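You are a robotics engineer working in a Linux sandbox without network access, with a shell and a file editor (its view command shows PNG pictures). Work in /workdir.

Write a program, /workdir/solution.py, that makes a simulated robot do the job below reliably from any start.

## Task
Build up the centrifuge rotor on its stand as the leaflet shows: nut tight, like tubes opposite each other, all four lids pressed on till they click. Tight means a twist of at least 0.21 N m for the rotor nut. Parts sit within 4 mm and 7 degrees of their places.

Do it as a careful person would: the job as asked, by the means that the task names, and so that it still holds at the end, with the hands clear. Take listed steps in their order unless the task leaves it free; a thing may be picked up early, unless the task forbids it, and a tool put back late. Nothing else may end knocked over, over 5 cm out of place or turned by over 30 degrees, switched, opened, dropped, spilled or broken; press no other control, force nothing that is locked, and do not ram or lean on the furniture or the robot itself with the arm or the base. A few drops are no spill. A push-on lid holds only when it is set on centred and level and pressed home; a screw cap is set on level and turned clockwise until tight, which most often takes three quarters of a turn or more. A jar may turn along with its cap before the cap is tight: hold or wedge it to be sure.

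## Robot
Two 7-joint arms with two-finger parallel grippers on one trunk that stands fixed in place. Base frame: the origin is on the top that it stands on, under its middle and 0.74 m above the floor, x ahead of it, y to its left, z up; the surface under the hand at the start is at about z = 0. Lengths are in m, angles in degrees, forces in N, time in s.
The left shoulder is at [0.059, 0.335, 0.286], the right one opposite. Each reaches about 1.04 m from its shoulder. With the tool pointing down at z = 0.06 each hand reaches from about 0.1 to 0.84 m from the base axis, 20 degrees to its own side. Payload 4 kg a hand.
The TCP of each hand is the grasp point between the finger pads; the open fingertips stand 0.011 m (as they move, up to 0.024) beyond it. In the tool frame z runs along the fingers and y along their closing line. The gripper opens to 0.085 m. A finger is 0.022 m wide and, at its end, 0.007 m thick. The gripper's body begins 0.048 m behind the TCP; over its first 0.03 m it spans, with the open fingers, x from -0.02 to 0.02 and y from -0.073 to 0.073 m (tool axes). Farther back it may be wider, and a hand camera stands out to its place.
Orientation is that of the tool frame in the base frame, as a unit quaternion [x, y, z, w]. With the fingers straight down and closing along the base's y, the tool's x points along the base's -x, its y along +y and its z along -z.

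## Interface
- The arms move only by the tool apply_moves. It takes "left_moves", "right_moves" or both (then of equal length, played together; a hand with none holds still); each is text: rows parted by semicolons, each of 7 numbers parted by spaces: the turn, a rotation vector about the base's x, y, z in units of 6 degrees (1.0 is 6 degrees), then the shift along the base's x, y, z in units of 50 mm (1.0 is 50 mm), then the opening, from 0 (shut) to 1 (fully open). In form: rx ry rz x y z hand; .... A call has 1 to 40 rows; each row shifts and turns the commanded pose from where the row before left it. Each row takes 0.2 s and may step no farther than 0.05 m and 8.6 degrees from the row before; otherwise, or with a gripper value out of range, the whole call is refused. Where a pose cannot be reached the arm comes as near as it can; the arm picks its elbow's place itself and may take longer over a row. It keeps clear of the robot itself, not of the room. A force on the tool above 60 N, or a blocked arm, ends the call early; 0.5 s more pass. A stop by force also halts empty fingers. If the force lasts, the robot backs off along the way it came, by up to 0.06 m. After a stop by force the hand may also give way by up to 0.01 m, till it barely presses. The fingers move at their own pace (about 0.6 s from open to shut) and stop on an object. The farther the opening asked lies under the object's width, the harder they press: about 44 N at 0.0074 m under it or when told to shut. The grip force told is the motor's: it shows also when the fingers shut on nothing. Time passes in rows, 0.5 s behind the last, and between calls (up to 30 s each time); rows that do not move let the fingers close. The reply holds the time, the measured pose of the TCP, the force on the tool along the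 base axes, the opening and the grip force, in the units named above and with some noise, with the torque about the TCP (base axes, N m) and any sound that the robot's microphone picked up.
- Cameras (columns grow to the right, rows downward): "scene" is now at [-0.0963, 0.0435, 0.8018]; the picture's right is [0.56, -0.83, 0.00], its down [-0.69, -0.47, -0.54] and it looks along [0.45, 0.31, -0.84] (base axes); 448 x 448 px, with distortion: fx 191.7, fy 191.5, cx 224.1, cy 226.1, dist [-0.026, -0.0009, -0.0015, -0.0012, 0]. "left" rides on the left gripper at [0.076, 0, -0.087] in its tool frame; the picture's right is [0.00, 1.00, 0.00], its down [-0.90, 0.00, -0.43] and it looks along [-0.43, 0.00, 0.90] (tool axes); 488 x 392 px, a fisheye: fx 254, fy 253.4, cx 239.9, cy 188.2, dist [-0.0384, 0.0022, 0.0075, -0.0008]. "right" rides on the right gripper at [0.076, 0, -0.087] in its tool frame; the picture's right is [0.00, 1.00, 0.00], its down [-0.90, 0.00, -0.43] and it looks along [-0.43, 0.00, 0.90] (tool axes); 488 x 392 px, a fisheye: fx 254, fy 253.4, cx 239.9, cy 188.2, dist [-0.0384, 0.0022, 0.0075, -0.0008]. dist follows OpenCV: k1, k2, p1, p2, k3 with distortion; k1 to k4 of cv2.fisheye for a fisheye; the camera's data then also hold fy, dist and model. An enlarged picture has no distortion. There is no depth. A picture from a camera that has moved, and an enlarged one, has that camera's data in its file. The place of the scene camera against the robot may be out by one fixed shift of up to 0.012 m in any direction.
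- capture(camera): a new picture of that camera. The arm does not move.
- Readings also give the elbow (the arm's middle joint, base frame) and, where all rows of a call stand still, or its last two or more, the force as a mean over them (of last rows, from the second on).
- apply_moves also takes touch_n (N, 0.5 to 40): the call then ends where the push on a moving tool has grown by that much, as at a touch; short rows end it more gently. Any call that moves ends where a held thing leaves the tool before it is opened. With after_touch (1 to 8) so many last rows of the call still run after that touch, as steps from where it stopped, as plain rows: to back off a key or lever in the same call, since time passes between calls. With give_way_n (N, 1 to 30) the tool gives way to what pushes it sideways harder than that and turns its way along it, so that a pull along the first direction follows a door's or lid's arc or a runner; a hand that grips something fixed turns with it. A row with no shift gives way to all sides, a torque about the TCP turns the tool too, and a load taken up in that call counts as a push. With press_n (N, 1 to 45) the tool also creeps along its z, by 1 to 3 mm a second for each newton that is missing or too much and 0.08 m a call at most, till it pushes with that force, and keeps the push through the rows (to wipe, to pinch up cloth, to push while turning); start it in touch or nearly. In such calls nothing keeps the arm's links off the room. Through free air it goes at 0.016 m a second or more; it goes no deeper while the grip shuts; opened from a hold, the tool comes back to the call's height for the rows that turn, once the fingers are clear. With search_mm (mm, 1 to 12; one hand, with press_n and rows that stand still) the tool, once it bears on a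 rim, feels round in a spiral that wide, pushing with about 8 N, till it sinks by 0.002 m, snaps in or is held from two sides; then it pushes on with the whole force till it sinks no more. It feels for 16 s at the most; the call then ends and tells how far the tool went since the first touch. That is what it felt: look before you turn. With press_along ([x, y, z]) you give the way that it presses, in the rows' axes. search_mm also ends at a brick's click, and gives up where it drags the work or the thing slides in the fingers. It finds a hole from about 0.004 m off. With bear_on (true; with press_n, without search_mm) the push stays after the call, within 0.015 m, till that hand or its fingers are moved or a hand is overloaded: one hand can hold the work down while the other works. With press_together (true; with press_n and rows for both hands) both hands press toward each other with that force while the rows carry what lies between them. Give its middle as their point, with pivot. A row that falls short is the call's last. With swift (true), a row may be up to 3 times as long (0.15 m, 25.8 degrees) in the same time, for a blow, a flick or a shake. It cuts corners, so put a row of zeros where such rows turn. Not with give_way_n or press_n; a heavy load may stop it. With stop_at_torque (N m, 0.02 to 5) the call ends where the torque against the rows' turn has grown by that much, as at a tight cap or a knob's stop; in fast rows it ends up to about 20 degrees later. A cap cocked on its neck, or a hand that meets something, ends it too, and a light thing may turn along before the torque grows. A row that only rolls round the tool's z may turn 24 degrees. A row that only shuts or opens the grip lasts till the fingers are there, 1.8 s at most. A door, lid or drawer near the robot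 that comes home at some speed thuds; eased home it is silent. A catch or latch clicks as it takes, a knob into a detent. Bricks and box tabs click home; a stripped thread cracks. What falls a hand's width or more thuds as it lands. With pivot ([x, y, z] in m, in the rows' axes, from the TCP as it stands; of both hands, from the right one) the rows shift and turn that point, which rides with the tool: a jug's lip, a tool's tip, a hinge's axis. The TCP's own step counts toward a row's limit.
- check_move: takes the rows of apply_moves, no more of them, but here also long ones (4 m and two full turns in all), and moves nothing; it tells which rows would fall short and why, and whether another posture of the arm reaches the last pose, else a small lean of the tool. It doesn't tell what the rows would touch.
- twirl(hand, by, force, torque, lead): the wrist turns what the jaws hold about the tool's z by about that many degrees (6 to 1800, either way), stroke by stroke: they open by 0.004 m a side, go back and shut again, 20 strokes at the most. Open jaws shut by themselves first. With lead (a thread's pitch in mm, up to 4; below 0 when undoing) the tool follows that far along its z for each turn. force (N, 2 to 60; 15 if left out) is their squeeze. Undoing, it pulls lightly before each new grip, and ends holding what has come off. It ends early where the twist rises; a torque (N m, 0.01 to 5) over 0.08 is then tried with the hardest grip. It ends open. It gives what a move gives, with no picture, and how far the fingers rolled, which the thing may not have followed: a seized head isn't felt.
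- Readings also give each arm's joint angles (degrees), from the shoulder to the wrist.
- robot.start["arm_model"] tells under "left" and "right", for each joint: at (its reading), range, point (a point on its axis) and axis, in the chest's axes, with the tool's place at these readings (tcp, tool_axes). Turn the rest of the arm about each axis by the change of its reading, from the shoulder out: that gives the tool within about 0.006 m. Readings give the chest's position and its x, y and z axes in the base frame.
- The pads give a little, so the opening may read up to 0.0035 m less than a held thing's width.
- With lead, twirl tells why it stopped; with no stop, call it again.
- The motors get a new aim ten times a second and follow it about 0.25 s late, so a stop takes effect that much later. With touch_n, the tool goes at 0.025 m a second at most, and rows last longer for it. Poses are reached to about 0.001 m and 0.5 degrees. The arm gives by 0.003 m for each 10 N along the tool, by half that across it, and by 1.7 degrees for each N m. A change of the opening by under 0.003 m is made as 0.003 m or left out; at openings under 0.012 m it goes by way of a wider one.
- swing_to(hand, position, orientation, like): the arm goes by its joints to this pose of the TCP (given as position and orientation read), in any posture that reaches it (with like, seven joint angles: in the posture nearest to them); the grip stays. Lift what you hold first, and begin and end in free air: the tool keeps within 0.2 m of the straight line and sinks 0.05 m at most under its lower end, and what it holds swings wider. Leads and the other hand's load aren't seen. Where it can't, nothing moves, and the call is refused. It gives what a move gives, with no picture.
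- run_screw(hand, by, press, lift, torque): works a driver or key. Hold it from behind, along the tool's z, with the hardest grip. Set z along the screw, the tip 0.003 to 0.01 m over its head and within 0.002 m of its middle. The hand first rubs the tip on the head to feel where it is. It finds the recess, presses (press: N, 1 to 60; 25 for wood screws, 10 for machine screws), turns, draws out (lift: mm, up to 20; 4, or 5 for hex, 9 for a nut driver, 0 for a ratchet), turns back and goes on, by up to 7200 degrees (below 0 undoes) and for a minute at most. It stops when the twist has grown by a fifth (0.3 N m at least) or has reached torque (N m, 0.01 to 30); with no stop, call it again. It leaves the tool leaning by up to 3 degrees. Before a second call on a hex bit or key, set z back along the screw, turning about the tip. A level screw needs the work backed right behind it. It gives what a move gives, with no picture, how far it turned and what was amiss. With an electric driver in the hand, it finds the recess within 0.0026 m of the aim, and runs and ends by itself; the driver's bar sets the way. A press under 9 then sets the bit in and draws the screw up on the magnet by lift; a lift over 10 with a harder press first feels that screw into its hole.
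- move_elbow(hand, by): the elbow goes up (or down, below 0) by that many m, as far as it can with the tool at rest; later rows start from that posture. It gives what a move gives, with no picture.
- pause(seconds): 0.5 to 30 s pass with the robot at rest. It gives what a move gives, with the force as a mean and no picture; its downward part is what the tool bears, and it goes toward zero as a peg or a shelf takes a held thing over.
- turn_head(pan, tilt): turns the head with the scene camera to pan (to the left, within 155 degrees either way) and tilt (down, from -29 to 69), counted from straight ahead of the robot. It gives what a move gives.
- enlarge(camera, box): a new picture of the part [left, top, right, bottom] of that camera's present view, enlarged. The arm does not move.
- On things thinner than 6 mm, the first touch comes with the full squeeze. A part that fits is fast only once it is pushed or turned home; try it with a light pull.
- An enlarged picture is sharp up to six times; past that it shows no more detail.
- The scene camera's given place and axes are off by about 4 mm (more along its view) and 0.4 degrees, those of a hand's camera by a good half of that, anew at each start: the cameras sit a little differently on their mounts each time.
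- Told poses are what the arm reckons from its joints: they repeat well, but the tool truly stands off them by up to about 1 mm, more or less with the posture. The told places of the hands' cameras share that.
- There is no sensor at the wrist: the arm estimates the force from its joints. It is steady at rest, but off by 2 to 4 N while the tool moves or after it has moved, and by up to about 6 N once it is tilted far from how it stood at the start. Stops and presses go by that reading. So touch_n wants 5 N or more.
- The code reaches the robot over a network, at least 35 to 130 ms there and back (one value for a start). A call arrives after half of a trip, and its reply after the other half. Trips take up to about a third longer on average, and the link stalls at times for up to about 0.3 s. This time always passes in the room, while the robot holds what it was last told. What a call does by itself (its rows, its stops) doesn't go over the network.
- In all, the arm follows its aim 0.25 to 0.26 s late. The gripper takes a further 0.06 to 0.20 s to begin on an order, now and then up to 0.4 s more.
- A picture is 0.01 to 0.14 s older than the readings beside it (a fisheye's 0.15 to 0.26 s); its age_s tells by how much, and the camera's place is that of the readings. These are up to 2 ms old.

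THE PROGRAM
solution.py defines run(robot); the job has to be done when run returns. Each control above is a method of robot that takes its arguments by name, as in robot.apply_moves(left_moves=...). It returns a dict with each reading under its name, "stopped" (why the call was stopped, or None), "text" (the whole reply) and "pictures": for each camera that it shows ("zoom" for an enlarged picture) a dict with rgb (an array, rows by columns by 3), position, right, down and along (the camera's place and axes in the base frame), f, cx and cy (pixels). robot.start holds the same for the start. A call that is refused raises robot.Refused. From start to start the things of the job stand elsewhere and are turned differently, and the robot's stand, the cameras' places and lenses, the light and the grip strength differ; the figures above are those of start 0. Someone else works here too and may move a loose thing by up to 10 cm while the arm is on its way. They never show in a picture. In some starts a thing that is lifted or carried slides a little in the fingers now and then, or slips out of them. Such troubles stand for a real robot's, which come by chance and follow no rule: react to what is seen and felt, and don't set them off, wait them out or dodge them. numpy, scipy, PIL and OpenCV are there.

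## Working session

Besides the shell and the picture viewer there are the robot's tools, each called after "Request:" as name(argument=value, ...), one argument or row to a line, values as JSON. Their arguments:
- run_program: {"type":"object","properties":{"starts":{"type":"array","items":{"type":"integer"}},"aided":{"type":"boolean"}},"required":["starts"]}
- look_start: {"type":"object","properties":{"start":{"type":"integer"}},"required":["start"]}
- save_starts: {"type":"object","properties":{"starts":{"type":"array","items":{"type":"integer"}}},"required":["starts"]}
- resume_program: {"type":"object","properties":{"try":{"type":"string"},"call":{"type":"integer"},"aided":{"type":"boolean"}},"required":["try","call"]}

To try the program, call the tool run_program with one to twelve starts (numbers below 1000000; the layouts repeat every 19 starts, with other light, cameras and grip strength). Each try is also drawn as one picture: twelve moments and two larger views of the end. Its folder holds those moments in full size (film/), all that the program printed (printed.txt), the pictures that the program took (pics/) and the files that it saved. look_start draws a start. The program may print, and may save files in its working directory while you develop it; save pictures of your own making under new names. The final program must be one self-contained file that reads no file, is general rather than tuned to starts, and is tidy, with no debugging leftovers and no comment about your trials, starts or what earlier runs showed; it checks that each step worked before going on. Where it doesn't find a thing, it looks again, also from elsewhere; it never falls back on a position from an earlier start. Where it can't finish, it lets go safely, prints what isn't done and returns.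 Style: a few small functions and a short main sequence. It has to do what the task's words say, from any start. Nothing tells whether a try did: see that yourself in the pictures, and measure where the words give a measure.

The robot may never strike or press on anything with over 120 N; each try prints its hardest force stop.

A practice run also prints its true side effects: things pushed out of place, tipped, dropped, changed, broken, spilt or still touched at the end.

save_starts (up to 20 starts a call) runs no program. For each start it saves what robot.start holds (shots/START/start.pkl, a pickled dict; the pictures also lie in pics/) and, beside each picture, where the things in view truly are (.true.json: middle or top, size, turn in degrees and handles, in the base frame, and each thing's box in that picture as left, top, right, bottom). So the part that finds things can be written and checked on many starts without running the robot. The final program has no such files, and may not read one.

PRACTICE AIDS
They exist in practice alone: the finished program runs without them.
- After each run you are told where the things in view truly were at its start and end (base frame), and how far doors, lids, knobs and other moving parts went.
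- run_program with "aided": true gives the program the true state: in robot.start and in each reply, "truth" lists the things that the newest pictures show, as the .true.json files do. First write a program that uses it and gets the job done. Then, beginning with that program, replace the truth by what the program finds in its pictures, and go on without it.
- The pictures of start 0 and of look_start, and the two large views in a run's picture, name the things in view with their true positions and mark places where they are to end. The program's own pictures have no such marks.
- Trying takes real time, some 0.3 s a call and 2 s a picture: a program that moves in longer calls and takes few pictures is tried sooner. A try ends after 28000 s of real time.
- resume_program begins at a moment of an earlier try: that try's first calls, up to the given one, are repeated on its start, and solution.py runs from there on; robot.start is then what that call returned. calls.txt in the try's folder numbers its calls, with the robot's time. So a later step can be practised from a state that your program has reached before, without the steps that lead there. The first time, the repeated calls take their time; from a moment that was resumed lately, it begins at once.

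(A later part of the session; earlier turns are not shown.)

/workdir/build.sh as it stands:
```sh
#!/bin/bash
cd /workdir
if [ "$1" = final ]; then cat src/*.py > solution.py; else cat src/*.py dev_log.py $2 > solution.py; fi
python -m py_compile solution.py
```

```bash
cd /workdir; cat src/g_job.py
```

```text
# ---------------------------------------------------------------- taking parts


def seat_costs(bench, kind, slot, goals):
    paths = seat_paths(bench.seat(kind, slot), goals)
    return paths, *path_costs(bench.arm.side, paths, kind.width + JAW_PLAY, bench.obstacles(*bench.beneath(slot)))


def grip_costs(bench, kind, slot):
    """For each grip, how hard the part is to seat from it (inf: not at all)."""
    costs, usable = np.full(YAWS.shape, np.inf), PITCHES <= 70
    costs[usable] = seat_costs(bench, kind, slot, bench.seat(kind, slot) @ grips(kind)[usable])[2]
    fold = 2 if kind is BUCKET else len(YAWS)
    costs = np.tile(costs.reshape(fold, -1).min(0), fold).reshape(YAWS.shape)
    askew = abs(wrap(YAWS, 180))
    return costs + (kind is BUCKET) * np.where(askew > 30, 12, (askew / 20) ** 2)


def grasp_options(part, later):
    """Tool poses that take the part as it rests, and their costs with those of what comes later."""
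    kind, inverted = part.kind, lean(part.frame) > 135
    grasps = part.frame @ kind.ends[int(inverted)] @ grips(kind)
    costs = later + (PITCHES / np.where(PITCHES < 0, 8, 25)) ** 2 + np.where(inverted & (PITCHES < 45), np.inf, 0)
    if not part.upright and not inverted:
        corner = 0.011 * (abs(grasps[..., 2, 2]) + abs(grasps[..., 2, 0]))
        grasps = shifted(grasps, np.maximum(corner + 0.003 - kind.width / 2, 0)[..., None] * UP)
        costs = costs + 2 * ((180 - lean(grasps)) / 25) ** 2 + (grasps[..., 2, 1] / 0.2) ** 2
    usable = np.isfinite(costs) & (lean(grasps) > 105)
    return grasps[usable], costs[usable]


def plan_pick(bench, parts, later, daring):
    """The easiest of the parts, the path to its grasp and the joints that start it; None where there is no way."""
    plans = []
    for part in parts:
        grasps, costs = grasp_options(part, later)
        if len(grasps):
            axis = np.linspace(part.foot, part.at(part.kind.height), 5)[None]
            around = [other for other in bench.obstacles(part) if gaps(axis, 0, [other])[0] > 0]
            paths = pick_paths(grasps)
            joints, tight = path_costs(bench.arm.side, paths, part.kind.width + JAW_PLAY, around)
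            costs = costs + tight + daring * bench.random.random(len(costs))
            plans.append((costs.min(), part, paths[costs.argmin()], joints[costs.argmin()]))
    cost, *plan = min(plans, key=lambda plan: plan[0], default=[np.inf])
    return plan if cost < np.inf else None


def holding(arm, kind):
    return arm.opening < kind.width and abs(arm.read("width") - kind.width) < 0.006


def check_surroundings(bench, part):
    """Makes sure that nothing new stands round the part or on its way to the stand."""
    middle, reach = (part.foot + bench.stand.foot) / 2, flat(part.foot - bench.stand.foot) / 2 + 0.1
    for seen in detect([bench.arm.capture()], KINDS[2:], middle, reach):
        known = any(flat(seen.foot - other.middle) < other.kind.radius + 0.015 for other in bench.obstacles())
        if seen.score > 0.4 and not known and flat(seen.foot - bench.stand.foot) > STAND.radius + 0.04:
            raise Trouble(f"a {seen.kind.name} has been moved")


def look_at(bench, part):
    twist = 12 * bool(part.kind.fold or not part.upright)
    seen = measure(bench, part, [8, 8, 4 * (part.kind in TUBES and part.upright), 0, 0, twist])
    if not seen:
        bench.forget(part)
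        raise Trouble(f"the {part.kind.name} is not where it was")
    part.frame = seen.frame


def reach_for(bench, part, path):
    """From over the part, looks at it and lowers the open fingers round it."""
    arm, kind, before = bench.arm, part.kind, part.frame
    look_at(bench, part)
    grasp = shifted(path[2], part.foot - before[:3, 3]) if part.upright else part.frame @ np.linalg.inv(before) @ path[2]
    arm.opening = kind.width + JAW_PLAY
    arm.go(shifted(grasp, UP * (max(kind.height - kind.grip, 0 if part.upright else kind.width) + 0.012)))
    arm.move(grasp, touch_n=8)
    arm.arrive(grasp)
    if not measure(bench, part, [3, 3, 3, 0, 0, 0]):
        raise Trouble(f"the {kind.name} is not between the fingers")


def carry(bench, *goals, joints=None):
    """Moves with the held part, by a swing where joints are given."""
    arm, kind = bench.arm, bench.taken.kind
    arm.move(*goals) if joints is None else arm.swing(*goals, joints)
    if not holding(arm, kind):
        raise Trouble(f"the {kind.name} has slipped out")
    arm.arrive(goals[-1])


def is_clear(bench, tools):
    """Whether the hand and its part keep off all things at these tool poses."""
    centres, radii = hand_spheres(bench.taken.kind.width)
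    hull = place(bench.held, bench.taken.kind.hull())
    return gaps(place(tools, np.r_[centres, hull]), np.r_[radii, 0 * hull[:, 0]], bench.obstacles()).min() > 0.016


def lift_out(bench):
    """Carries the taken part up to the stand, no higher than the things on the way ask for, and lifts it there."""
    tool, part = bench.arm.tool, bench.taken
    ahead = (bench.stand.foot - part.middle) * [1, 1, 0]
    ahead = unit(ahead) * max(flat(ahead) - STAND.radius - part.kind.radius - 0.03, 0)
    way, top = between(tool, shifted(tool, ahead), 30), max(OVER_ROTOR - part.foot[2], 0.06)
    lift = next((lift for lift in np.arange(0.025, top, 0.015) if is_clear(bench, shifted(way, lift * UP))), top)
    carry(bench, *shifted(way[[0, -1]], lift * UP), shifted(way[-1], top * UP))


def take(bench, parts, later, attempt):
    """Grips the easiest of the parts and lifts it out; False where none can be gripped."""
    arm = bench.arm
    for turn_known in (not any(part.kind is BUCKET for part in parts), True):
        plan = plan_pick(bench, parts, later, 2 * attempt)
        if not plan:
            return False
        part, path, joints = plan
        withdraw(arm)
        arm.swing(path[0], joints)
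        arm.go(path[1])
        if turn_known:
            break
        look_at(bench, part)
        parts = [part]
    if attempt < 2:
        check_surroundings(bench, part)
    reach_for(bench, part, path)
    arm.grip(part.kind.width - 0.012 if part.kind.width > 0.03 else 0)
    bench.taken, bench.held = part, np.linalg.inv(arm.tool) @ part.frame
    bench.held[1, 3] = 0
    bench.forget(part)
    lift_out(bench)
    return True


def let_go(bench):
    bench.arm.grip(bench.taken.kind.width + JAW_PLAY)
    bench.taken = None
    withdraw(bench.arm)


def set_down(bench):
    """Stands the held part on a place that has come free, or lays it there where it or the grip asks for that."""
    arm, kind, others = bench.arm, bench.taken.kind, bench.obstacles()
    room = np.minimum(gaps(np.array(bench.places)[:, None], 0, others), kind.radius + 0.07)
    spot = bench.places[np.argmax(room - 0.1 * abs(flat(bench.places - SHOULDER[arm.side]) - 0.45))]
    level = pose(np.zeros(3), turn("z", 90 - bearing(bench.held[1, :3])))
    tilts = {YOKE: [0.0], NARROW_TUBE: [90.0, -90.0]}.get(kind, [0.0, 90.0, -90.0])
    frames = np.array([kind.resting(spot, tilt, yaw) @ level for tilt in tilts for yaw in YAWS[:, 0]])
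    paths = pick_paths(frames @ np.linalg.inv(bench.held))
    joints, costs = path_costs(arm.side, paths, kind.width + JAW_PLAY, others)
    best = (costs + lean(frames) / 10).argmin()
    if costs[best] == np.inf:
        raise Trouble(f"the {kind.name} cannot be set down as it is held")
    withdraw(arm)
    carry(bench, paths[best, 0], joints=joints[best])
    carry(bench, paths[best, 1])
    arm.move(shifted(paths[best, 2], -0.004 * UP), touch_n=8)
    bench.loose.append(Part(kind, frames[best]))
    let_go(bench)


def pick(bench, kind, slot, attempt):
    """Takes a part by a grip from which it can be seated; where there is none, it first sets the part down anew."""
    seating = grip_costs(bench, kind, slot)
    for _ in range(3):
        parts = [part for part in bench.loose if part.kind is kind]
        parts = [part for part in parts if flat(part.middle - bench.stand.foot) < STAND.radius] or parts
        if take(bench, [part for part in parts if lean(part.frame) <= 135], seating, attempt):
            return
        if not take(bench, parts, np.zeros(YAWS.shape), attempt):
            break
        measure_held(bench)
        set_down(bench)
    raise Trouble(f"no {kind.name} can be taken")


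# ---------------------------------------------------------------- seating parts


def measure_held(bench):
    """Finds how the part lies in the fingers now."""
    arm, kind = bench.arm, bench.taken.kind
    frame = arm.tool @ bench.held
    axis, jaws = frame[:3, 2], arm.tool[:3, 1]
    pivot = pose(Part(kind, frame).at(kind.grip + 0.012), np.c_[np.cross(jaws, axis), jaws, axis])
    pictures, twist = [arm.close_up(kind, frame, 0.02)], 4 * bool(kind.fold)
    near, far = (fit(pictures, kind, frame, [x, 0.6, z, 0, z, twist], pivot) for x, z in ((2, 2), (12, 20)))
    seen = far if far.score > near.score + 0.02 else near
    if seen.score < CLEAR_FIT:
        raise Trouble(f"the {kind.name} does not show in the fingers")
    bench.held = np.linalg.inv(arm.tool) @ seen.frame


def measure_seat(bench, kind, slot):
    """Looks at what takes the part and gives the pose of the part's foot in it."""
    if kind is YOKE:
        base, slack = bench.stand, [8, 8, 0, 0, 0, 0]
    elif kind in (NUT, BUCKET):
        base, slack = bench.fitted[YOKE, None], [6, 6, 0, 0, 0, 10]
    else:
        base, slack = bench.fitted[TUBES.get(kind, BUCKET), slot], [5, 5, 0, 0, 0, 0]
    seen = measure(bench, base, slack)
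    if not seen:
        pictures = [bench.arm.capture()]
        follow_stand(bench, detect(pictures, [STAND], bench.stand.foot, 0.12), pictures)
        raise Trouble(f"the {base.kind.name} is not where it was")
    base.frame = seen.frame
    seat = bench.seat(kind, slot)
    return seat if kind in (YOKE, NUT, BUCKET) else shifted(seat, (base.foot - seat[:3, 3]) * [1, 1, 0])


def bring(bench, path, joints):
    """Carries the part to where its seat shows: straight where the arm can and the way is clear, else by a swing."""
    arm, way = bench.arm, between(bench.arm.tool, path[1], 12)
    along, cost = postures(arm.side, np.r_[way, path[2:]][None])
    now = arm.read("joint angles")
    if not (cost[0] < 5 and along[0, 0, 5] * now[5] > 0 and abs(along[0, 0, 6] - now[6]) < 90 and is_clear(bench, way)):
        withdraw(arm)
        carry(bench, path[0], joints=joints)
    carry(bench, path[1])


def insert(bench, kind, slot, attempt):
    """Brings the held part to its seat, lowers it till it bears, and lets go."""
    arm, (home, entry) = bench.arm, HOME[kind]
    turns = pose(np.zeros(3), turn("z", np.arange(0.0, 360, 180 if kind is BUCKET else 10)))
    paths, joints, costs = seat_costs(bench, kind, slot, bench.seat(kind, slot) @ turns @ np.linalg.inv(bench.held))
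    costs += (abs(joints - arm.read("joint angles")).max(1) / 180) ** 2 + attempt * bench.random.random(len(costs))
    best = costs.argmin()
    if costs[best] == np.inf:
        raise Trouble(f"the {kind.name} cannot be seated as it is held")
    bring(bench, paths[best], joints[best])
    seat = measure_seat(bench, kind, slot) @ turns[best]
    bench.aim = Part(kind, seat)

    def foot_at(height):
        return shifted(seat, (height - home) * UP) @ np.linalg.inv(bench.held)

    measure_held(bench)
    carry(bench, foot_at(OVER_ROTOR))
    arm.move(foot_at(entry + 0.012), touch_n=10)
    measure_held(bench)
    lowest = home + (0.013 if kind in TUBES.values() else -0.004)
    if not arm.move(foot_at(entry + 0.004), touch_n=10):
        arm.move(foot_at(lowest), touch_n=10)
    if not holding(arm, kind):
        raise Trouble(f"the {kind.name} has slipped out")
    if (arm.tool @ bench.held)[2, 3] > max(lowest, home) + (0.004 if kind is NUT else 0.009):
        raise Trouble(f"the {kind.name} did not go in")
    let_go(bench)


def hover_upright(bench, part):
    """Brings the open hand, fingers straight down, over a part on the rotor; gives the path down to its foot."""
    arm = bench.arm
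    paths = pick_paths(pose(part.at(0.0245), tool_axes(YAWS[:, 0], 0 * YAWS[:, 0])))
    joints, costs = path_costs(arm.side, paths, part.kind.width + JAW_PLAY, [])
    best = (costs + (abs(joints - arm.read("joint angles")).max(1) / 60) ** 2).argmin()
    withdraw(arm)
    arm.swing(paths[best, 0], joints[best])
    arm.opening = OPEN
    return paths[best]


def inspect(bench, seat):
    """The part as it sits in or on its seat, seen from two sides, or None."""
    arm, kind, pictures = bench.arm, seat.kind, []
    over = raised(hover_upright(bench, seat)[2], 0.22)
    for side in (-0.045, 0.045):
        arm.go(over @ pose([-0.03, side, 0]))
        pictures.append(close_up(bench, seat, 0.018))
    twist, top = 8 * bool(kind.fold), shifted(seat.frame, kind.height * UP)
    seen = fit(pictures, kind, seat.frame, [4, 4, 5, 0, 0, twist])
    if seen.score < CLEAR_FIT + 0.1 or not at_home(seen, seat):
        rise = 0.01 * UP
        askew = fit(pictures, kind, shifted(seat.frame, rise), [10, 10, 20, 12, 12, twist], shifted(top, rise))
        seen = max(seen, askew, key=lambda part: part.score - 0.03 * (part is askew))
    return seen if seen.score > CLEAR_FIT and has_colour(pictures[0], bench.grey, seen) else None


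def at_home(seen, seat):
    off = seen.at(seen.kind.height) - seat.at(seat.kind.height)
    turned = abs(wrap(bearing(seen.frame[:3, 0]) - bearing(seat.frame[:3, 0]), 180)) * (seen.kind is BUCKET)
    return flat(off) < 0.004 and abs(off[2]) < 0.0025 and lean(seen.frame) < 4 and turned < 5


# ---------------------------------------------------------------- making parts fast

NUT_TIGHT, NUT_TORQUE, NUT_PITCH = 0.095, 0.35, 1.5


def tighten(bench, nut):
    arm, path = bench.arm, hover_upright(bench, nut)
    arm.go(path[1])
    reach_for(bench, nut, path)
    for _ in range(6):
        reply = arm.call("twirl", hand=arm.side, by=720, force=20, torque=NUT_TORQUE, lead=NUT_PITCH)
        if "torque asked" in reply["text"]:
            return
    raise Trouble("the nut does not come tight")


def press_home(arm, part, force):
    """Presses on the top of a seated part with shut fingers, harder step by step, till it clicks or up to force."""
    top, clicks = pose(part.at(part.kind.height + 0.024), arm.tool[:3, :3]), arm.clicks
    arm.grip(0)
    arm.go(shifted(top, 0.015 * UP))
    at_rest = arm.read("wrist_force")[2]
    arm.move(shifted(top, -0.015 * UP), touch_n=6)
    pushed = np.zeros(3)
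    while arm.clicks == clicks and arm.read("wrist_force")[2] - at_rest < force and pushed[2] > -0.06:
        step = (top - arm.tool)[:3, 3] * [1, 1, 0] - 0.003 * UP
        arm.move(shifted(arm.tool, step))
        pushed += step
    arm.move(shifted(arm.tool, -pushed))
    arm.move(shifted(arm.tool, 0.03 * UP))


def make_fast(bench, seen, slot, clicks):
    """Tightens the nut or presses home what needs it, and books the part once it shows in its place."""
    arm, kind = bench.arm, seen.kind
    seat = bench.aim
    if kind is NUT:
        tighten(bench, seen)
        seat.frame = shifted(seat.frame, (NUT_TIGHT - seat.foot[2]) * UP)
        seen = inspect(bench, seat)
    elif not at_home(seen, seat) or (kind is LID and arm.clicks == clicks):
        press_home(arm, seen, 50 if kind is LID else 20)
        seen = inspect(bench, seat)
    if not seen or not at_home(seen, seat):
        raise Trouble(f"the {kind.name} is not home")
    if kind is LID and arm.clicks == clicks:
        raise Trouble("the lid did not click")
    bench.fitted[kind, slot] = Part(kind, pose(np.r_[seen.foot[:2], seat.foot[2]], turn("z", bearing(seen.frame[:3, 0]))))
    withdraw(arm)


# ---------------------------------------------------------------- the job

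STEPS = [(YOKE, None), (NUT, None), *[(BUCKET, slot) for slot in (0, 2, 1, 3)],
         (NARROW_ADAPTER, 0), (NARROW_ADAPTER, 2), (WIDE_ADAPTER, 1), (WIDE_ADAPTER, 3),
         (NARROW_TUBE, 0), (NARROW_TUBE, 2), (WIDE_TUBE, 1), (WIDE_TUBE, 3), *[(LID, slot) for slot in (0, 2, 1, 3)]]


def recover(bench, attempt):
    """Gets the hand clear after a trouble and finds out how things are; gives the part if it is in its seat."""
    if bench.taken and not holding(bench.arm, bench.taken.kind):
        bench.taken = None
    withdraw(bench.arm)
    if bench.taken and attempt % 3 == 0:
        set_down(bench)
    if bench.taken:
        return None
    seen = bench.aim and inspect(bench, bench.aim)
    if not seen:
        withdraw(bench.arm)
        survey(bench)
    return seen


def fit_part(bench, kind, slot):
    """Takes a part, seats it and makes it fast; where a step goes wrong, it looks again and goes on from there."""
    clicks, bench.aim = bench.arm.clicks, None
    for attempt in range(8):
        try:
            seen = recover(bench, attempt) if attempt else None
            if seen and attempt % 3 == 2 and not (kind is LID and bench.arm.clicks > clicks):
                take(bench, [seen], grip_costs(bench, kind, slot), attempt)
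            elif not seen and not bench.taken:
                pick(bench, kind, slot, attempt)
            if bench.taken:
                insert(bench, kind, slot, attempt)
                seen = inspect(bench, bench.aim)
            if not seen:
                raise Trouble(f"the {kind.name} is not in its seat")
            make_fast(bench, seen, slot, clicks)
            return True
        except Trouble as trouble:
            print(f"Looking again: {trouble}")
    return False


def give_up(bench, steps):
    """Sets down what the hand still holds, and tells what is left undone."""
    try:
        if bench and bench.taken and holding(bench.arm, bench.taken.kind):
            set_down(bench)
        elif bench:
            withdraw(bench.arm)
    except Trouble as trouble:
        print(f"Stopping: {trouble}")
    print("Not fitted:", ", ".join(kind.name for kind, _ in steps))


def run(robot):
    arms = [Arm(robot, side) for side in ("left", "right")][::1 if robot.start["head pan, tilt"][0] > 0 else -1]
    bench = find_bench(*arms) or find_bench(*arms[::-1])
    for done, step in enumerate(STEPS):
        if not bench or not fit_part(bench, *step):
            return give_up(bench, STEPS[done:])
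    print("The rotor is built up.")
```

```bash
cd /workdir; cat dev_log.py; cat x_drop.py; cat x_slip.py; cat x_exam.py; cat mock.py; cat t20.py; cat pm.py; cat ed.py
```

```text
import pickle, time, os
LOG = open('log.txt', 'w'); N = [0]; T0 = time.time()
def log(*a): LOG.write(' '.join(map(str, a)) + '\n'); LOG.flush()
def f1(v, s=1): return '[' + ' '.join(f'{x*s:.1f}' for x in np.ravel(v)) + ']'
_call, _fit, _stock, _plan, _cal = Arm.call, fit, take_stock, plan_pick, calibrate
LAST = {}; QUIET = [False]
def call(self, control, **kw):
    N[0] += 1
    try: r = _call(self, control, **kw)
    except Trouble as e: log(N[0], 'REFUSED', e); raise
    LAST['arm'] = self
    if control not in ('capture', 'enlarge', 'pause'):
        extra = [l for l in r['text'].split('\n') if l and not l.startswith(('t:', 'left', 'right', 'chest', 'head'))]
        o = {k: v for k, v in kw.items() if k in ('touch_n', 'by', 'press_n', 'search_mm')}
        log(N[0], control[:5], o or '', f"t={r['t']}/{time.time()-T0:.0f} p={f1(self.read('position'),1e3)} F={f1(self.read('wrist_force'))} w={self.read('width')*1e3:.1f}", ('q=' + str(self.read('joint angles').round().astype(int).tolist())) if control == 'swing_to' else '', extra or '')
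    elif control != 'pause':
        p = r['pictures'].get('zoom' if control == 'enlarge' else self.side)
        p['n'] = N[0]; p['tool'] = self.tool; p['corr'] = self.correction; p['truth'] = r.get('truth')
        if control == 'capture': pickle.dump(p, open(f'w{N[0]:04d}.pkl', 'wb'))
    return r
Arm.call = call
def fit(pictures, kind, frame, slack, pivot=None):
    r = _fit(pictures, kind, frame, slack, pivot); p = pictures[-1]; n = p.data.get('n', 0)
    if QUIET[0]: return r
    pv = frame if pivot is None else pivot
    e = np.linalg.inv(pv) @ r.frame @ np.linalg.inv(frame) @ pv
    tr = [t for t in p.data.get('truth') or [] if kind.name.split()[-1] in t['name'].split()[-1] and np.linalg.norm(np.subtract(t['centre'], r.at(kind.height / 2))) < .03]
    ts = f" truth-fit {f1(np.subtract(tr[0]['centre'], r.at(kind.height / 2)), 1e3)} tilt {tr[0]['tilt']}" if tr else ''
    log(f"   {n} fit {kind.name} {'2v ' if len(pictures) > 1 else 'held ' if pivot is not None else ''}score {r.score:.2f} foot {f1(r.foot,1e3)} d={f1(e[:3,3],1e3)}{f1(Rotation.from_matrix(e[:3,:3]).as_rotvec(degrees=True))}{ts}")
    d = dict(p.data, kind=kind.name, frame=frame, slack=slack, pivot=pivot, result=r.frame, score=r.score)
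    d['rgb'] = cv2.imencode('.jpg', p.rgb, [1, 97])[1]
    if len(pictures) > 1: d['other'] = dict(pictures[0].data, rgb=cv2.imencode('.jpg', pictures[0].rgb, [1, 97])[1])
    if not os.path.exists(f'f{n:04d}.pkl'): pickle.dump(d, open(f'f{n:04d}.pkl', 'wb'))
    return r
def take_stock(bench, pictures):
    _stock(bench, pictures)
    log('STOCK', [(p.kind.name, f1(p.foot[:2], 1e3), round(float(p.score), 2)) for p in [bench.stand] + bench.loose if p], 'missing', [k.name for k in bench.missing()])
def plan_pick(bench, parts, later, daring):
    r = _plan(bench, parts, later, daring)
    if not r: log('PLAN none', [(p.kind.name, f1(p.middle, 1e3), round(lean(p.frame))) for p in parts]); return r
    g = r[1][-1]
    log(f'PLAN {r[0].kind.name} {"direct" if later.any() else "move"} at {f1(r[0].middle,1e3)} tilt {lean(r[0].frame):.0f} yaw {bearing(g[:3,0]):.0f} pitch {np.degrees(np.arcsin(g[2,0])):.0f} roll {np.degrees(np.arcsin(g[2,1])):.0f}')
    return r
_ex, _cu, PICS = examine, close_up, []
def close_up(*a):
    PICS.append(_cu(*a)); del PICS[:-4]; return PICS[-1]
def examine(bench, spot):
    log('EXAMINE', f1(spot, 1e3), [k.name for k in bench.missing()]); PICS.clear(); QUIET[0] = True; t = time.time()
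    try: r = _ex(bench, spot)
    finally: QUIET[0] = False
    pickle.dump((spot, [p.data for p in PICS], bench.arm.wide.data, [k.name for k in bench.missing()], [(p.kind.name, p.frame) for p in bench.obstacles()]), open(f'e{N[0]:04d}.pkl', 'wb'))
    log('  ->', r and (r.kind.name, f1(r.middle, 1e3), 'tilt', round(lean(r.frame)), 'yaw', round(bearing(r.frame[:3, 2])), round(float(r.score), 2)), round(time.time() - t))
    return r
def calibrate(arm, part):
    r = _cal(arm, part); c = arm.correction
    log('CAL', r, f1(c[:3, 3], 1e3), np.round(Rotation.from_matrix(c[:3, :3]).as_rotvec(degrees=True), 2))
    return r

def print(*a):
    import builtins; builtins.print(N[0], *a); log('PRINT', *a)

def run(robot):
    arms = [Arm(robot, side) for side in ("left", "right")][::1 if robot.start["head pan, tilt"][0] > 0 else -1]
    bench = find_bench(*arms); arm = bench.arm
    rng = np.random.default_rng(int(abs(bench.stand.foot[0]) * 1e5))
    for kind in (NUT, BUCKET, NARROW_ADAPTER, WIDE_ADAPTER, LID, LID, NARROW_TUBE, WIDE_TUBE):
        try:
            parts = [p for p in bench.loose if p.kind is kind]
            part, path, joints = plan_pick(bench, kind, 0 if kind is not NUT else None, parts, 0)
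            arm.swing(path[0], joints); arm.go(path[1]); path = reach_for(bench, part, path)
            arm.grip(kind.width - .012); bench.loose.remove(part)
            h = rng.uniform(.05, .22); arm.move(shifted(path[2], h * UP)); log('DROP', kind.name, round(h, 3), f1(part.foot, 1e3))
            arm.grip(kind.width + .02)
        except Trouble as e: print(e)
        withdraw(arm)
    arm.call('pause', seconds=5)
    arm.grip(OPEN); outward = np.sign(SHOULDER[arm.side][1])
    spots = [(x, y) for y, order in ((-0.18, 1), (0.12, -1)) for x in (0.14, 0.36, 0.58, 0.8)[::order]]
    log('SURVEY')
    for yaw, offset in ((0, 0), (70, 0.08)):
        for x, y in spots:
            arm.swing(view_pose(arm.side, SHOULDER[arm.side] * [1, 1, 0] + [x + offset, y * outward, 0], yaw))
            arm.call("pause", seconds=0.5); arm.capture()

def run(robot):
    robot.start = {**robot.pause(seconds=0.5), **robot.capture(camera='left')}
    arm = Arm(robot, 'left'); t = arm.tool
    for k in range(12):
        arm.grip(0.056 - 0.012)
        log('force', arm.read('grasp_force'))
        arm.move(shifted(t, LIFT * UP))
        if not holding(arm, LID): break
        arm.move(shifted(t, .003 * UP)); arm.move(t); arm.grip(.068)
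    for i in range(3):
        arm.capture(); arm.call('pause', seconds=1)

def run(robot):
    import glob
    robot.start = {**robot.pause(seconds=0.5), **robot.capture(camera='left')}
    robot.start['pictures'] = {**robot.start['pictures'], **robot.capture(camera='right')['pictures']}
    side = 'left' if abs(robot.start['right_position'][2] - .45) < .01 else 'right'
    arm = Arm(robot, side); bench = Bench(arm)
    me = arm.capture().rgb.astype(float)
    runs = [sorted(glob.glob(f'/workdir/runs/018_start{s}/w*.pkl')) for s in (51, 52, 53, 54)]
    fs = min(runs, key=lambda fs: abs(pickle.load(open(fs[-1], 'rb'))['rgb'] - me).mean()); log(fs[0])
    arm.correction = pickle.load(open(fs[-1], 'rb'))['corr']
    bench.first_views = [Picture(pickle.load(open(f, 'rb')), arm.correction) for f in fs[:8]]
    take_stock(bench, bench.first_views)
    pictures = [Picture(pickle.load(open(f, 'rb')), arm.correction) for f in fs[-16:-8]]
    known = [p for p in bench.loose if p.kind is not NUT]; take_stock(bench, pictures)
    stays = lambda part, others: any(other.kind is part.kind and flat(other.middle - part.middle) < 0.008 for other in others)
    moved = [part for part in bench.loose if not stays(part, known) and part.score > .3 and part.kind is not RACK]
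    bench.loose = [part for part in known if stays(part, bench.loose)]
    spots = changes(pictures, bench.first_views, bench.obstacles(bench.stand), plan_grid(bench.middle, REACH))[:6]
    spots += [p.foot for p in moved if min(flat(np.array(spots) - p.foot)) > .03]
    for spot in spots:
        out = []
        for yaw, slant in ((0., 0), (0., .45), (120., .45), (240., .45)):
            try: view(arm, spot + .02 * UP, yaw, slant)
            except Trouble as e: log(e); continue
            out.append(arm.close_up(STAND, pose(spot), 0.).data)
        pickle.dump((spot, out, arm.capture().data, [k.name for k in bench.missing()], [(p.kind.name, p.frame) for p in bench.obstacles()]), open(f'e{N[0]:04d}.pkl', 'wb'))
from dev import *
import dev
class Robot:
    class Refused(Exception): pass
    def __init__(s, layout):
        s.start=pickle.load(open(f'shots/{layout}/start.pkl','rb')); s.st={k:v for k,v in s.start.items()}; s.calls=[]; s.width=None
    def _set(s,side,T,q=None):
        s.st[side+'_position']=T[:3,3].tolist(); s.st[side+'_orientation']=Rotation.from_matrix(T[:3,:3]).as_quat().tolist()
        if q is None:
            old=np.array(s.st[side+'_joint angles']); c=[inverse(side,T,sw,fl) for sw in (0,-20,20) for fl in (1,-1)]
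            q=min(c,key=lambda q:abs(q-old).sum())
        s.st[side+'_joint angles']=list(q); s.st['stopped']=None; s.st['text']=''; return s.st
    def swing_to(s,hand,position,orientation,like):
        s.calls.append(('swing',position)); return s._set(hand,pose(position,Rotation.from_quat(orientation).as_matrix()),like)
    def apply_moves(s,**k):
        side='left' if 'left_moves' in k else 'right'; rows=np.array([r.split() for r in k[side+'_moves'].split(';')],float); assert len(rows)<=40
        for r in rows:
            T=pose(s.st[side+'_position'],Rotation.from_quat(s.st[side+'_orientation']).as_matrix())
            s._set(side,pose(T[:3,3]+r[3:6]*.05,Rotation.from_rotvec(r[:3]*6,degrees=True).as_matrix()@T[:3,:3]))
        s.calls.append(('move',len(rows),s.st[side+'_position'])); return s.st
dev.holding=lambda arm,kind: True
dev.measure=lambda bench,part,slack: part
dev.measure_held=lambda bench: None
dev.check_surroundings=lambda *a: None
def make(layout):
    r=Robot(layout); side='right' if layout in (6,11,16) else 'left'; b=Bench(Arm(r,side)); parts=true_parts(layout)
    b.stand=next(p for p in parts if p.kind is STAND); b.loose=[p for p in parts if p.kind is not STAND]
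    nt=[p for p in b.loose if p.kind is NARROW_TUBE]
    b.places=[p.foot for p in b.loose if p.kind not in TUBES]
    return r,b
def book(b,kind,slot):
    b.fitted[kind,slot]=Part(kind,b.aim.frame); 
dev.LIFTS=[];dev.LEG=[]
_carry=dev.carry
def carry(bench,*goals,joints=None):
    if len(goals)==3: dev.LIFTS.append((goals[0]-bench.arm.tool)[2,3]); dev.LEG.append(flat((goals[1]-goals[0])[:3,3]))
    _carry(bench,*goals,joints=joints)
dev.carry=carry
from mock import *
import os
RUNS=['014_start39','014_start44','014_start46','014_start50','018_start51','018_start52','018_start53','018_start54']
def bench_of(run):
    s=int(run.split('start')[1])%19; r=Robot(s); side='right' if s in (6,11,16) else 'left'; b=Bench(Arm(r,side))
    if not os.path.exists(f'stock_{run}.pkl'):
        take_stock(b,[L(f) for f in sorted(glob.glob(f'runs/{run}/w*.pkl'))[:8]])
        pickle.dump([(p.kind.name,p.frame) for p in b.obstacles()],open(f'stock_{run}.pkl','wb'))
    K={k.name:k for k in KINDS}; parts=[Part(K[n],f) for n,f in pickle.load(open(f'stock_{run}.pkl','rb'))]
    b.stand,b.loose=parts[0],parts[1:]; b.places=[p.foot for p in b.loose if p.kind not in (RACK,*TUBES)]
    return r,b
dev.inspect=lambda bench,seat: seat
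if __name__=='__main__':
  for run in [RUNS[int(a)] for a in sys.argv[1:]]:
    r,b=bench_of(run); print(run)
    for kind,slot in STEPS:
        t=time.time(); n=len(r.calls); pick(b,kind,slot,0); part=b.taken; c=r.calls[n:]; T=b.arm.tool; n=len(r.calls)
        lift=c[-1]; insert(b,kind,slot,0); sw=[x[0] for x in r.calls[n:]]
        b.fitted[kind,slot]=Part(kind,b.aim.frame)
        print(f'  {kind.name:15s} {slot} from {f1(part.foot[:2],1e3)} pitch {np.degrees(np.arcsin(T[2,0])):.0f} swings {sum(x[0]=="swing" for x in c)} lift {dev.LIFTS[-1]:.3f} leg {dev.LEG[-1]:.2f} rows {lift[1]} {"SWING" if "swing" in sw else "straight"} {time.time()-t:.1f}s')
import sys,pickle,cv2,numpy as np
def tile(ims,cols,sz,out='/workdir/pics/v.png',names=None):
    o=[]
    for i,im in enumerate(ims):
        s=sz/max(im.shape[:2]); im=cv2.resize(im,None,fx=s,fy=s,interpolation=cv2.INTER_AREA if s<1 else cv2.INTER_CUBIC)[:sz,:sz]
        t=np.zeros((sz,sz,3),np.uint8); t[:im.shape[0],:im.shape[1]]=im
        if names: cv2.putText(t,names[i],(3,14),0,.45,(0,0,255),1)
        o.append(t)
    while len(o)%cols: o.append(np.zeros((sz,sz,3),np.uint8))
    cv2.imwrite(out,np.vstack([np.hstack(o[i:i+cols]) for i in range(0,len(o),cols)]))
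def load(f):
    return cv2.imread(f) if f.endswith(('png','jpg')) else np.ascontiguousarray(pickle.load(open(f,'rb'))['rgb'][...,::-1])
if __name__=='__main__':
    fs=sys.argv[3:]
    tile([load(f) for f in fs],int(sys.argv[1]),int(sys.argv[2]),names=[f.split('/')[-1][:-4] for f in fs])
def sub(path, old, new, count=1):
    s=open(path).read()
    assert s.count(old)>=1, (path, old)
    open(path,'w').write(s.replace(old,new,count))
def cut(path, a, b, new):
    s=open(path).read(); i=s.index(a); j=s.index(b,i) if b else len(s)
    open(path,'w').write(s[:i]+new+s[j:])
```

```bash
cd /workdir; ./build.sh dev
```

```text
(no output)
```

Request:
run_program(
  starts=[46,50],
  aided=true,
)

```text
start 46: the program ran to its end; ended at 1234 s after 609 calls; force stops 0; side effects: none; picture: runs/024_start46/film.png
truly, at the start (base frame, m): rotor stand middle [0.601, 0.307, 0.056], turned 173.0 degrees; rotor yoke middle [0.858, 0.369, 0.017], turned -169.0 degrees; rotor bucket middle [0.495, 0.58, 0.04], turned -13.0 degrees; wide tube adapter middle [0.608, 0.56, 0.044], turned 137.0 degrees; wide harvest tube middle [0.163, 0.335, 0.058], turned 7.0 degrees; rotor bucket middle [0.418, 0.455, 0.04], turned -83.0 degrees; narrow tube adapter middle [0.597, 0.49, 0.044], turned -85.0 degrees; narrow harvest tube middle [0.404, 0.237, 0.063], turned 171.0 degrees; rotor bucket middle [0.407, 0.55, 0.04], turned 93.0 degrees; wide tube adapter middle [0.807, 0.522, 0.044], turned 157.0 degrees; wide harvest tube middle [0.293, 0.516, 0.058], turned -26.0 degrees; rotor bucket middle [0.167, 0.457, 0.04], turned -63.0 degrees; narrow tube adapter middle [0.685, 0.604, 0.044], turned -46.0 degrees; narrow harvest tube middle [0.341, 0.247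, 0.063], turned 171.0 degrees; rotor nut middle [0.445, 0.309, 0.009], turned 95.0 degrees; bucket lid middle [0.3, 0.438, 0.03], turned 68.0 degrees
truly, at the end (base frame, m): rotor stand middle [0.601, 0.307, 0.056], turned 173.0 degrees; rotor yoke middle [0.601, 0.306, 0.078], turned 160.0 degrees; rotor bucket middle [0.674, 0.28, 0.053], turned -20.0 degrees; wide harvest tube middle [0.573, 0.233, 0.079], turned 58.0 degrees; rotor bucket middle [0.629, 0.38, 0.053], turned 70.0 degrees; narrow tube adapter middle [0.674, 0.28, 0.061], turned -123.0 degrees; rotor bucket middle [0.527, 0.333, 0.053], turned 160.0 degrees; wide tube adapter middle [0.573, 0.233, 0.061], turned 167.0 degrees; rotor bucket middle [0.574, 0.233, 0.053], turned 70.0 degrees; narrow tube adapter middle [0.526, 0.333, 0.061], turned -66.0 degrees; narrow harvest tube middle [0.526, 0.334, 0.079], turned -168.0 degrees; rotor nut middle [0.601, 0.307, 0.104], turned 119.0 degrees; bucket lid middle [0.527, 0.333, 0.116], turned -32.0 degrees; bucket lid middle [0.629, 0.38, 0.116], turned -174.0 degrees; bucket lid middle [0.674, 0.28, 0.116], turned -113.0 degrees; bucket lid middle [0.574, 0.233, 0.115], turned -57.0 degrees
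609 The rotor is built up.

start 50: the program ran to its end; ended at 1211 s after 618 calls; force stops 0; side effects: none; picture: runs/024_start50/film.png
truly, at the start (base frame, m): rotor stand middle [0.601, 0.285, 0.056], turned 7.0 degrees; rotor yoke middle [0.836, 0.268, 0.017], turned 97.0 degrees; rotor bucket middle [0.289, 0.506, 0.04], turned 89.0 degrees; wide tube adapter middle [0.446, 0.576, 0.044], turned -139.0 degrees; wide harvest tube middle [0.159, 0.355, 0.058], turned -173.0 degrees; rotor bucket middle [0.583, 0.561, 0.04], turned 76.0 degrees; narrow tube adapter middle [0.818, 0.486, 0.044], turned 37.0 degrees; narrow harvest tube middle [0.405, 0.299, 0.063], turned -175.0 degrees; rotor bucket middle [0.407, 0.374, 0.04], turned -87.0 degrees; wide tube adapter middle [0.675, 0.45, 0.044], turned 164.0 degrees; wide harvest tube middle [0.17, 0.191, 0.058], turned -161.0 degrees; rotor bucket middle [0.294, 0.411, 0.04], turned -63.0 degrees; narrow tube adapter middle [0.55, 0.455, 0.044], turned 25.0 degrees; narrow harvest tube middle [0.342, 0.293, 0.063], turned -175.0 degrees; rotor nut middle [0.682, 0.558, 0.009], turned 77.0 degrees; bucket lid middle [0.396, 0.468, 0.03], turned 85.0 degrees
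truly, at the end (base frame, m): rotor stand middle [0.601, 0.285, 0.056], turned 7.0 degrees; rotor yoke middle [0.601, 0.285, 0.078], turned 120.0 degrees; rotor bucket middle [0.562, 0.353, 0.053], turned -60.0 degrees; wide tube adapter middle [0.563, 0.353, 0.061], turned -171.0 degrees; wide harvest tube middle [0.641, 0.218, 0.079], turned -104.0 degrees; rotor bucket middle [0.669, 0.325, 0.053], turned 30.0 degrees; narrow tube adapter middle [0.535, 0.245, 0.061], turned 61.0 degrees; rotor bucket middle [0.641, 0.217, 0.053], turned 120.0 degrees; wide tube adapter middle [0.641, 0.218, 0.061], turned 133.0 degrees; rotor bucket middle [0.534, 0.245, 0.053], turned 30.0 degrees; narrow tube adapter middle [0.669, 0.324, 0.061], turned 13.0 degrees; narrow harvest tube middle [0.535, 0.245, 0.079], turned -175.0 degrees; rotor nut middle [0.601, 0.285, 0.104], turned 50.0 degrees; bucket lid middle [0.669, 0.325, 0.116], turned 65.0 degrees; bucket lid middle [0.562, 0.353, 0.116], turned 46.0 degrees; bucket lid middle [0.534, 0.245, 0.116], turned -151.0 degrees
618 The rotor is built up.
```

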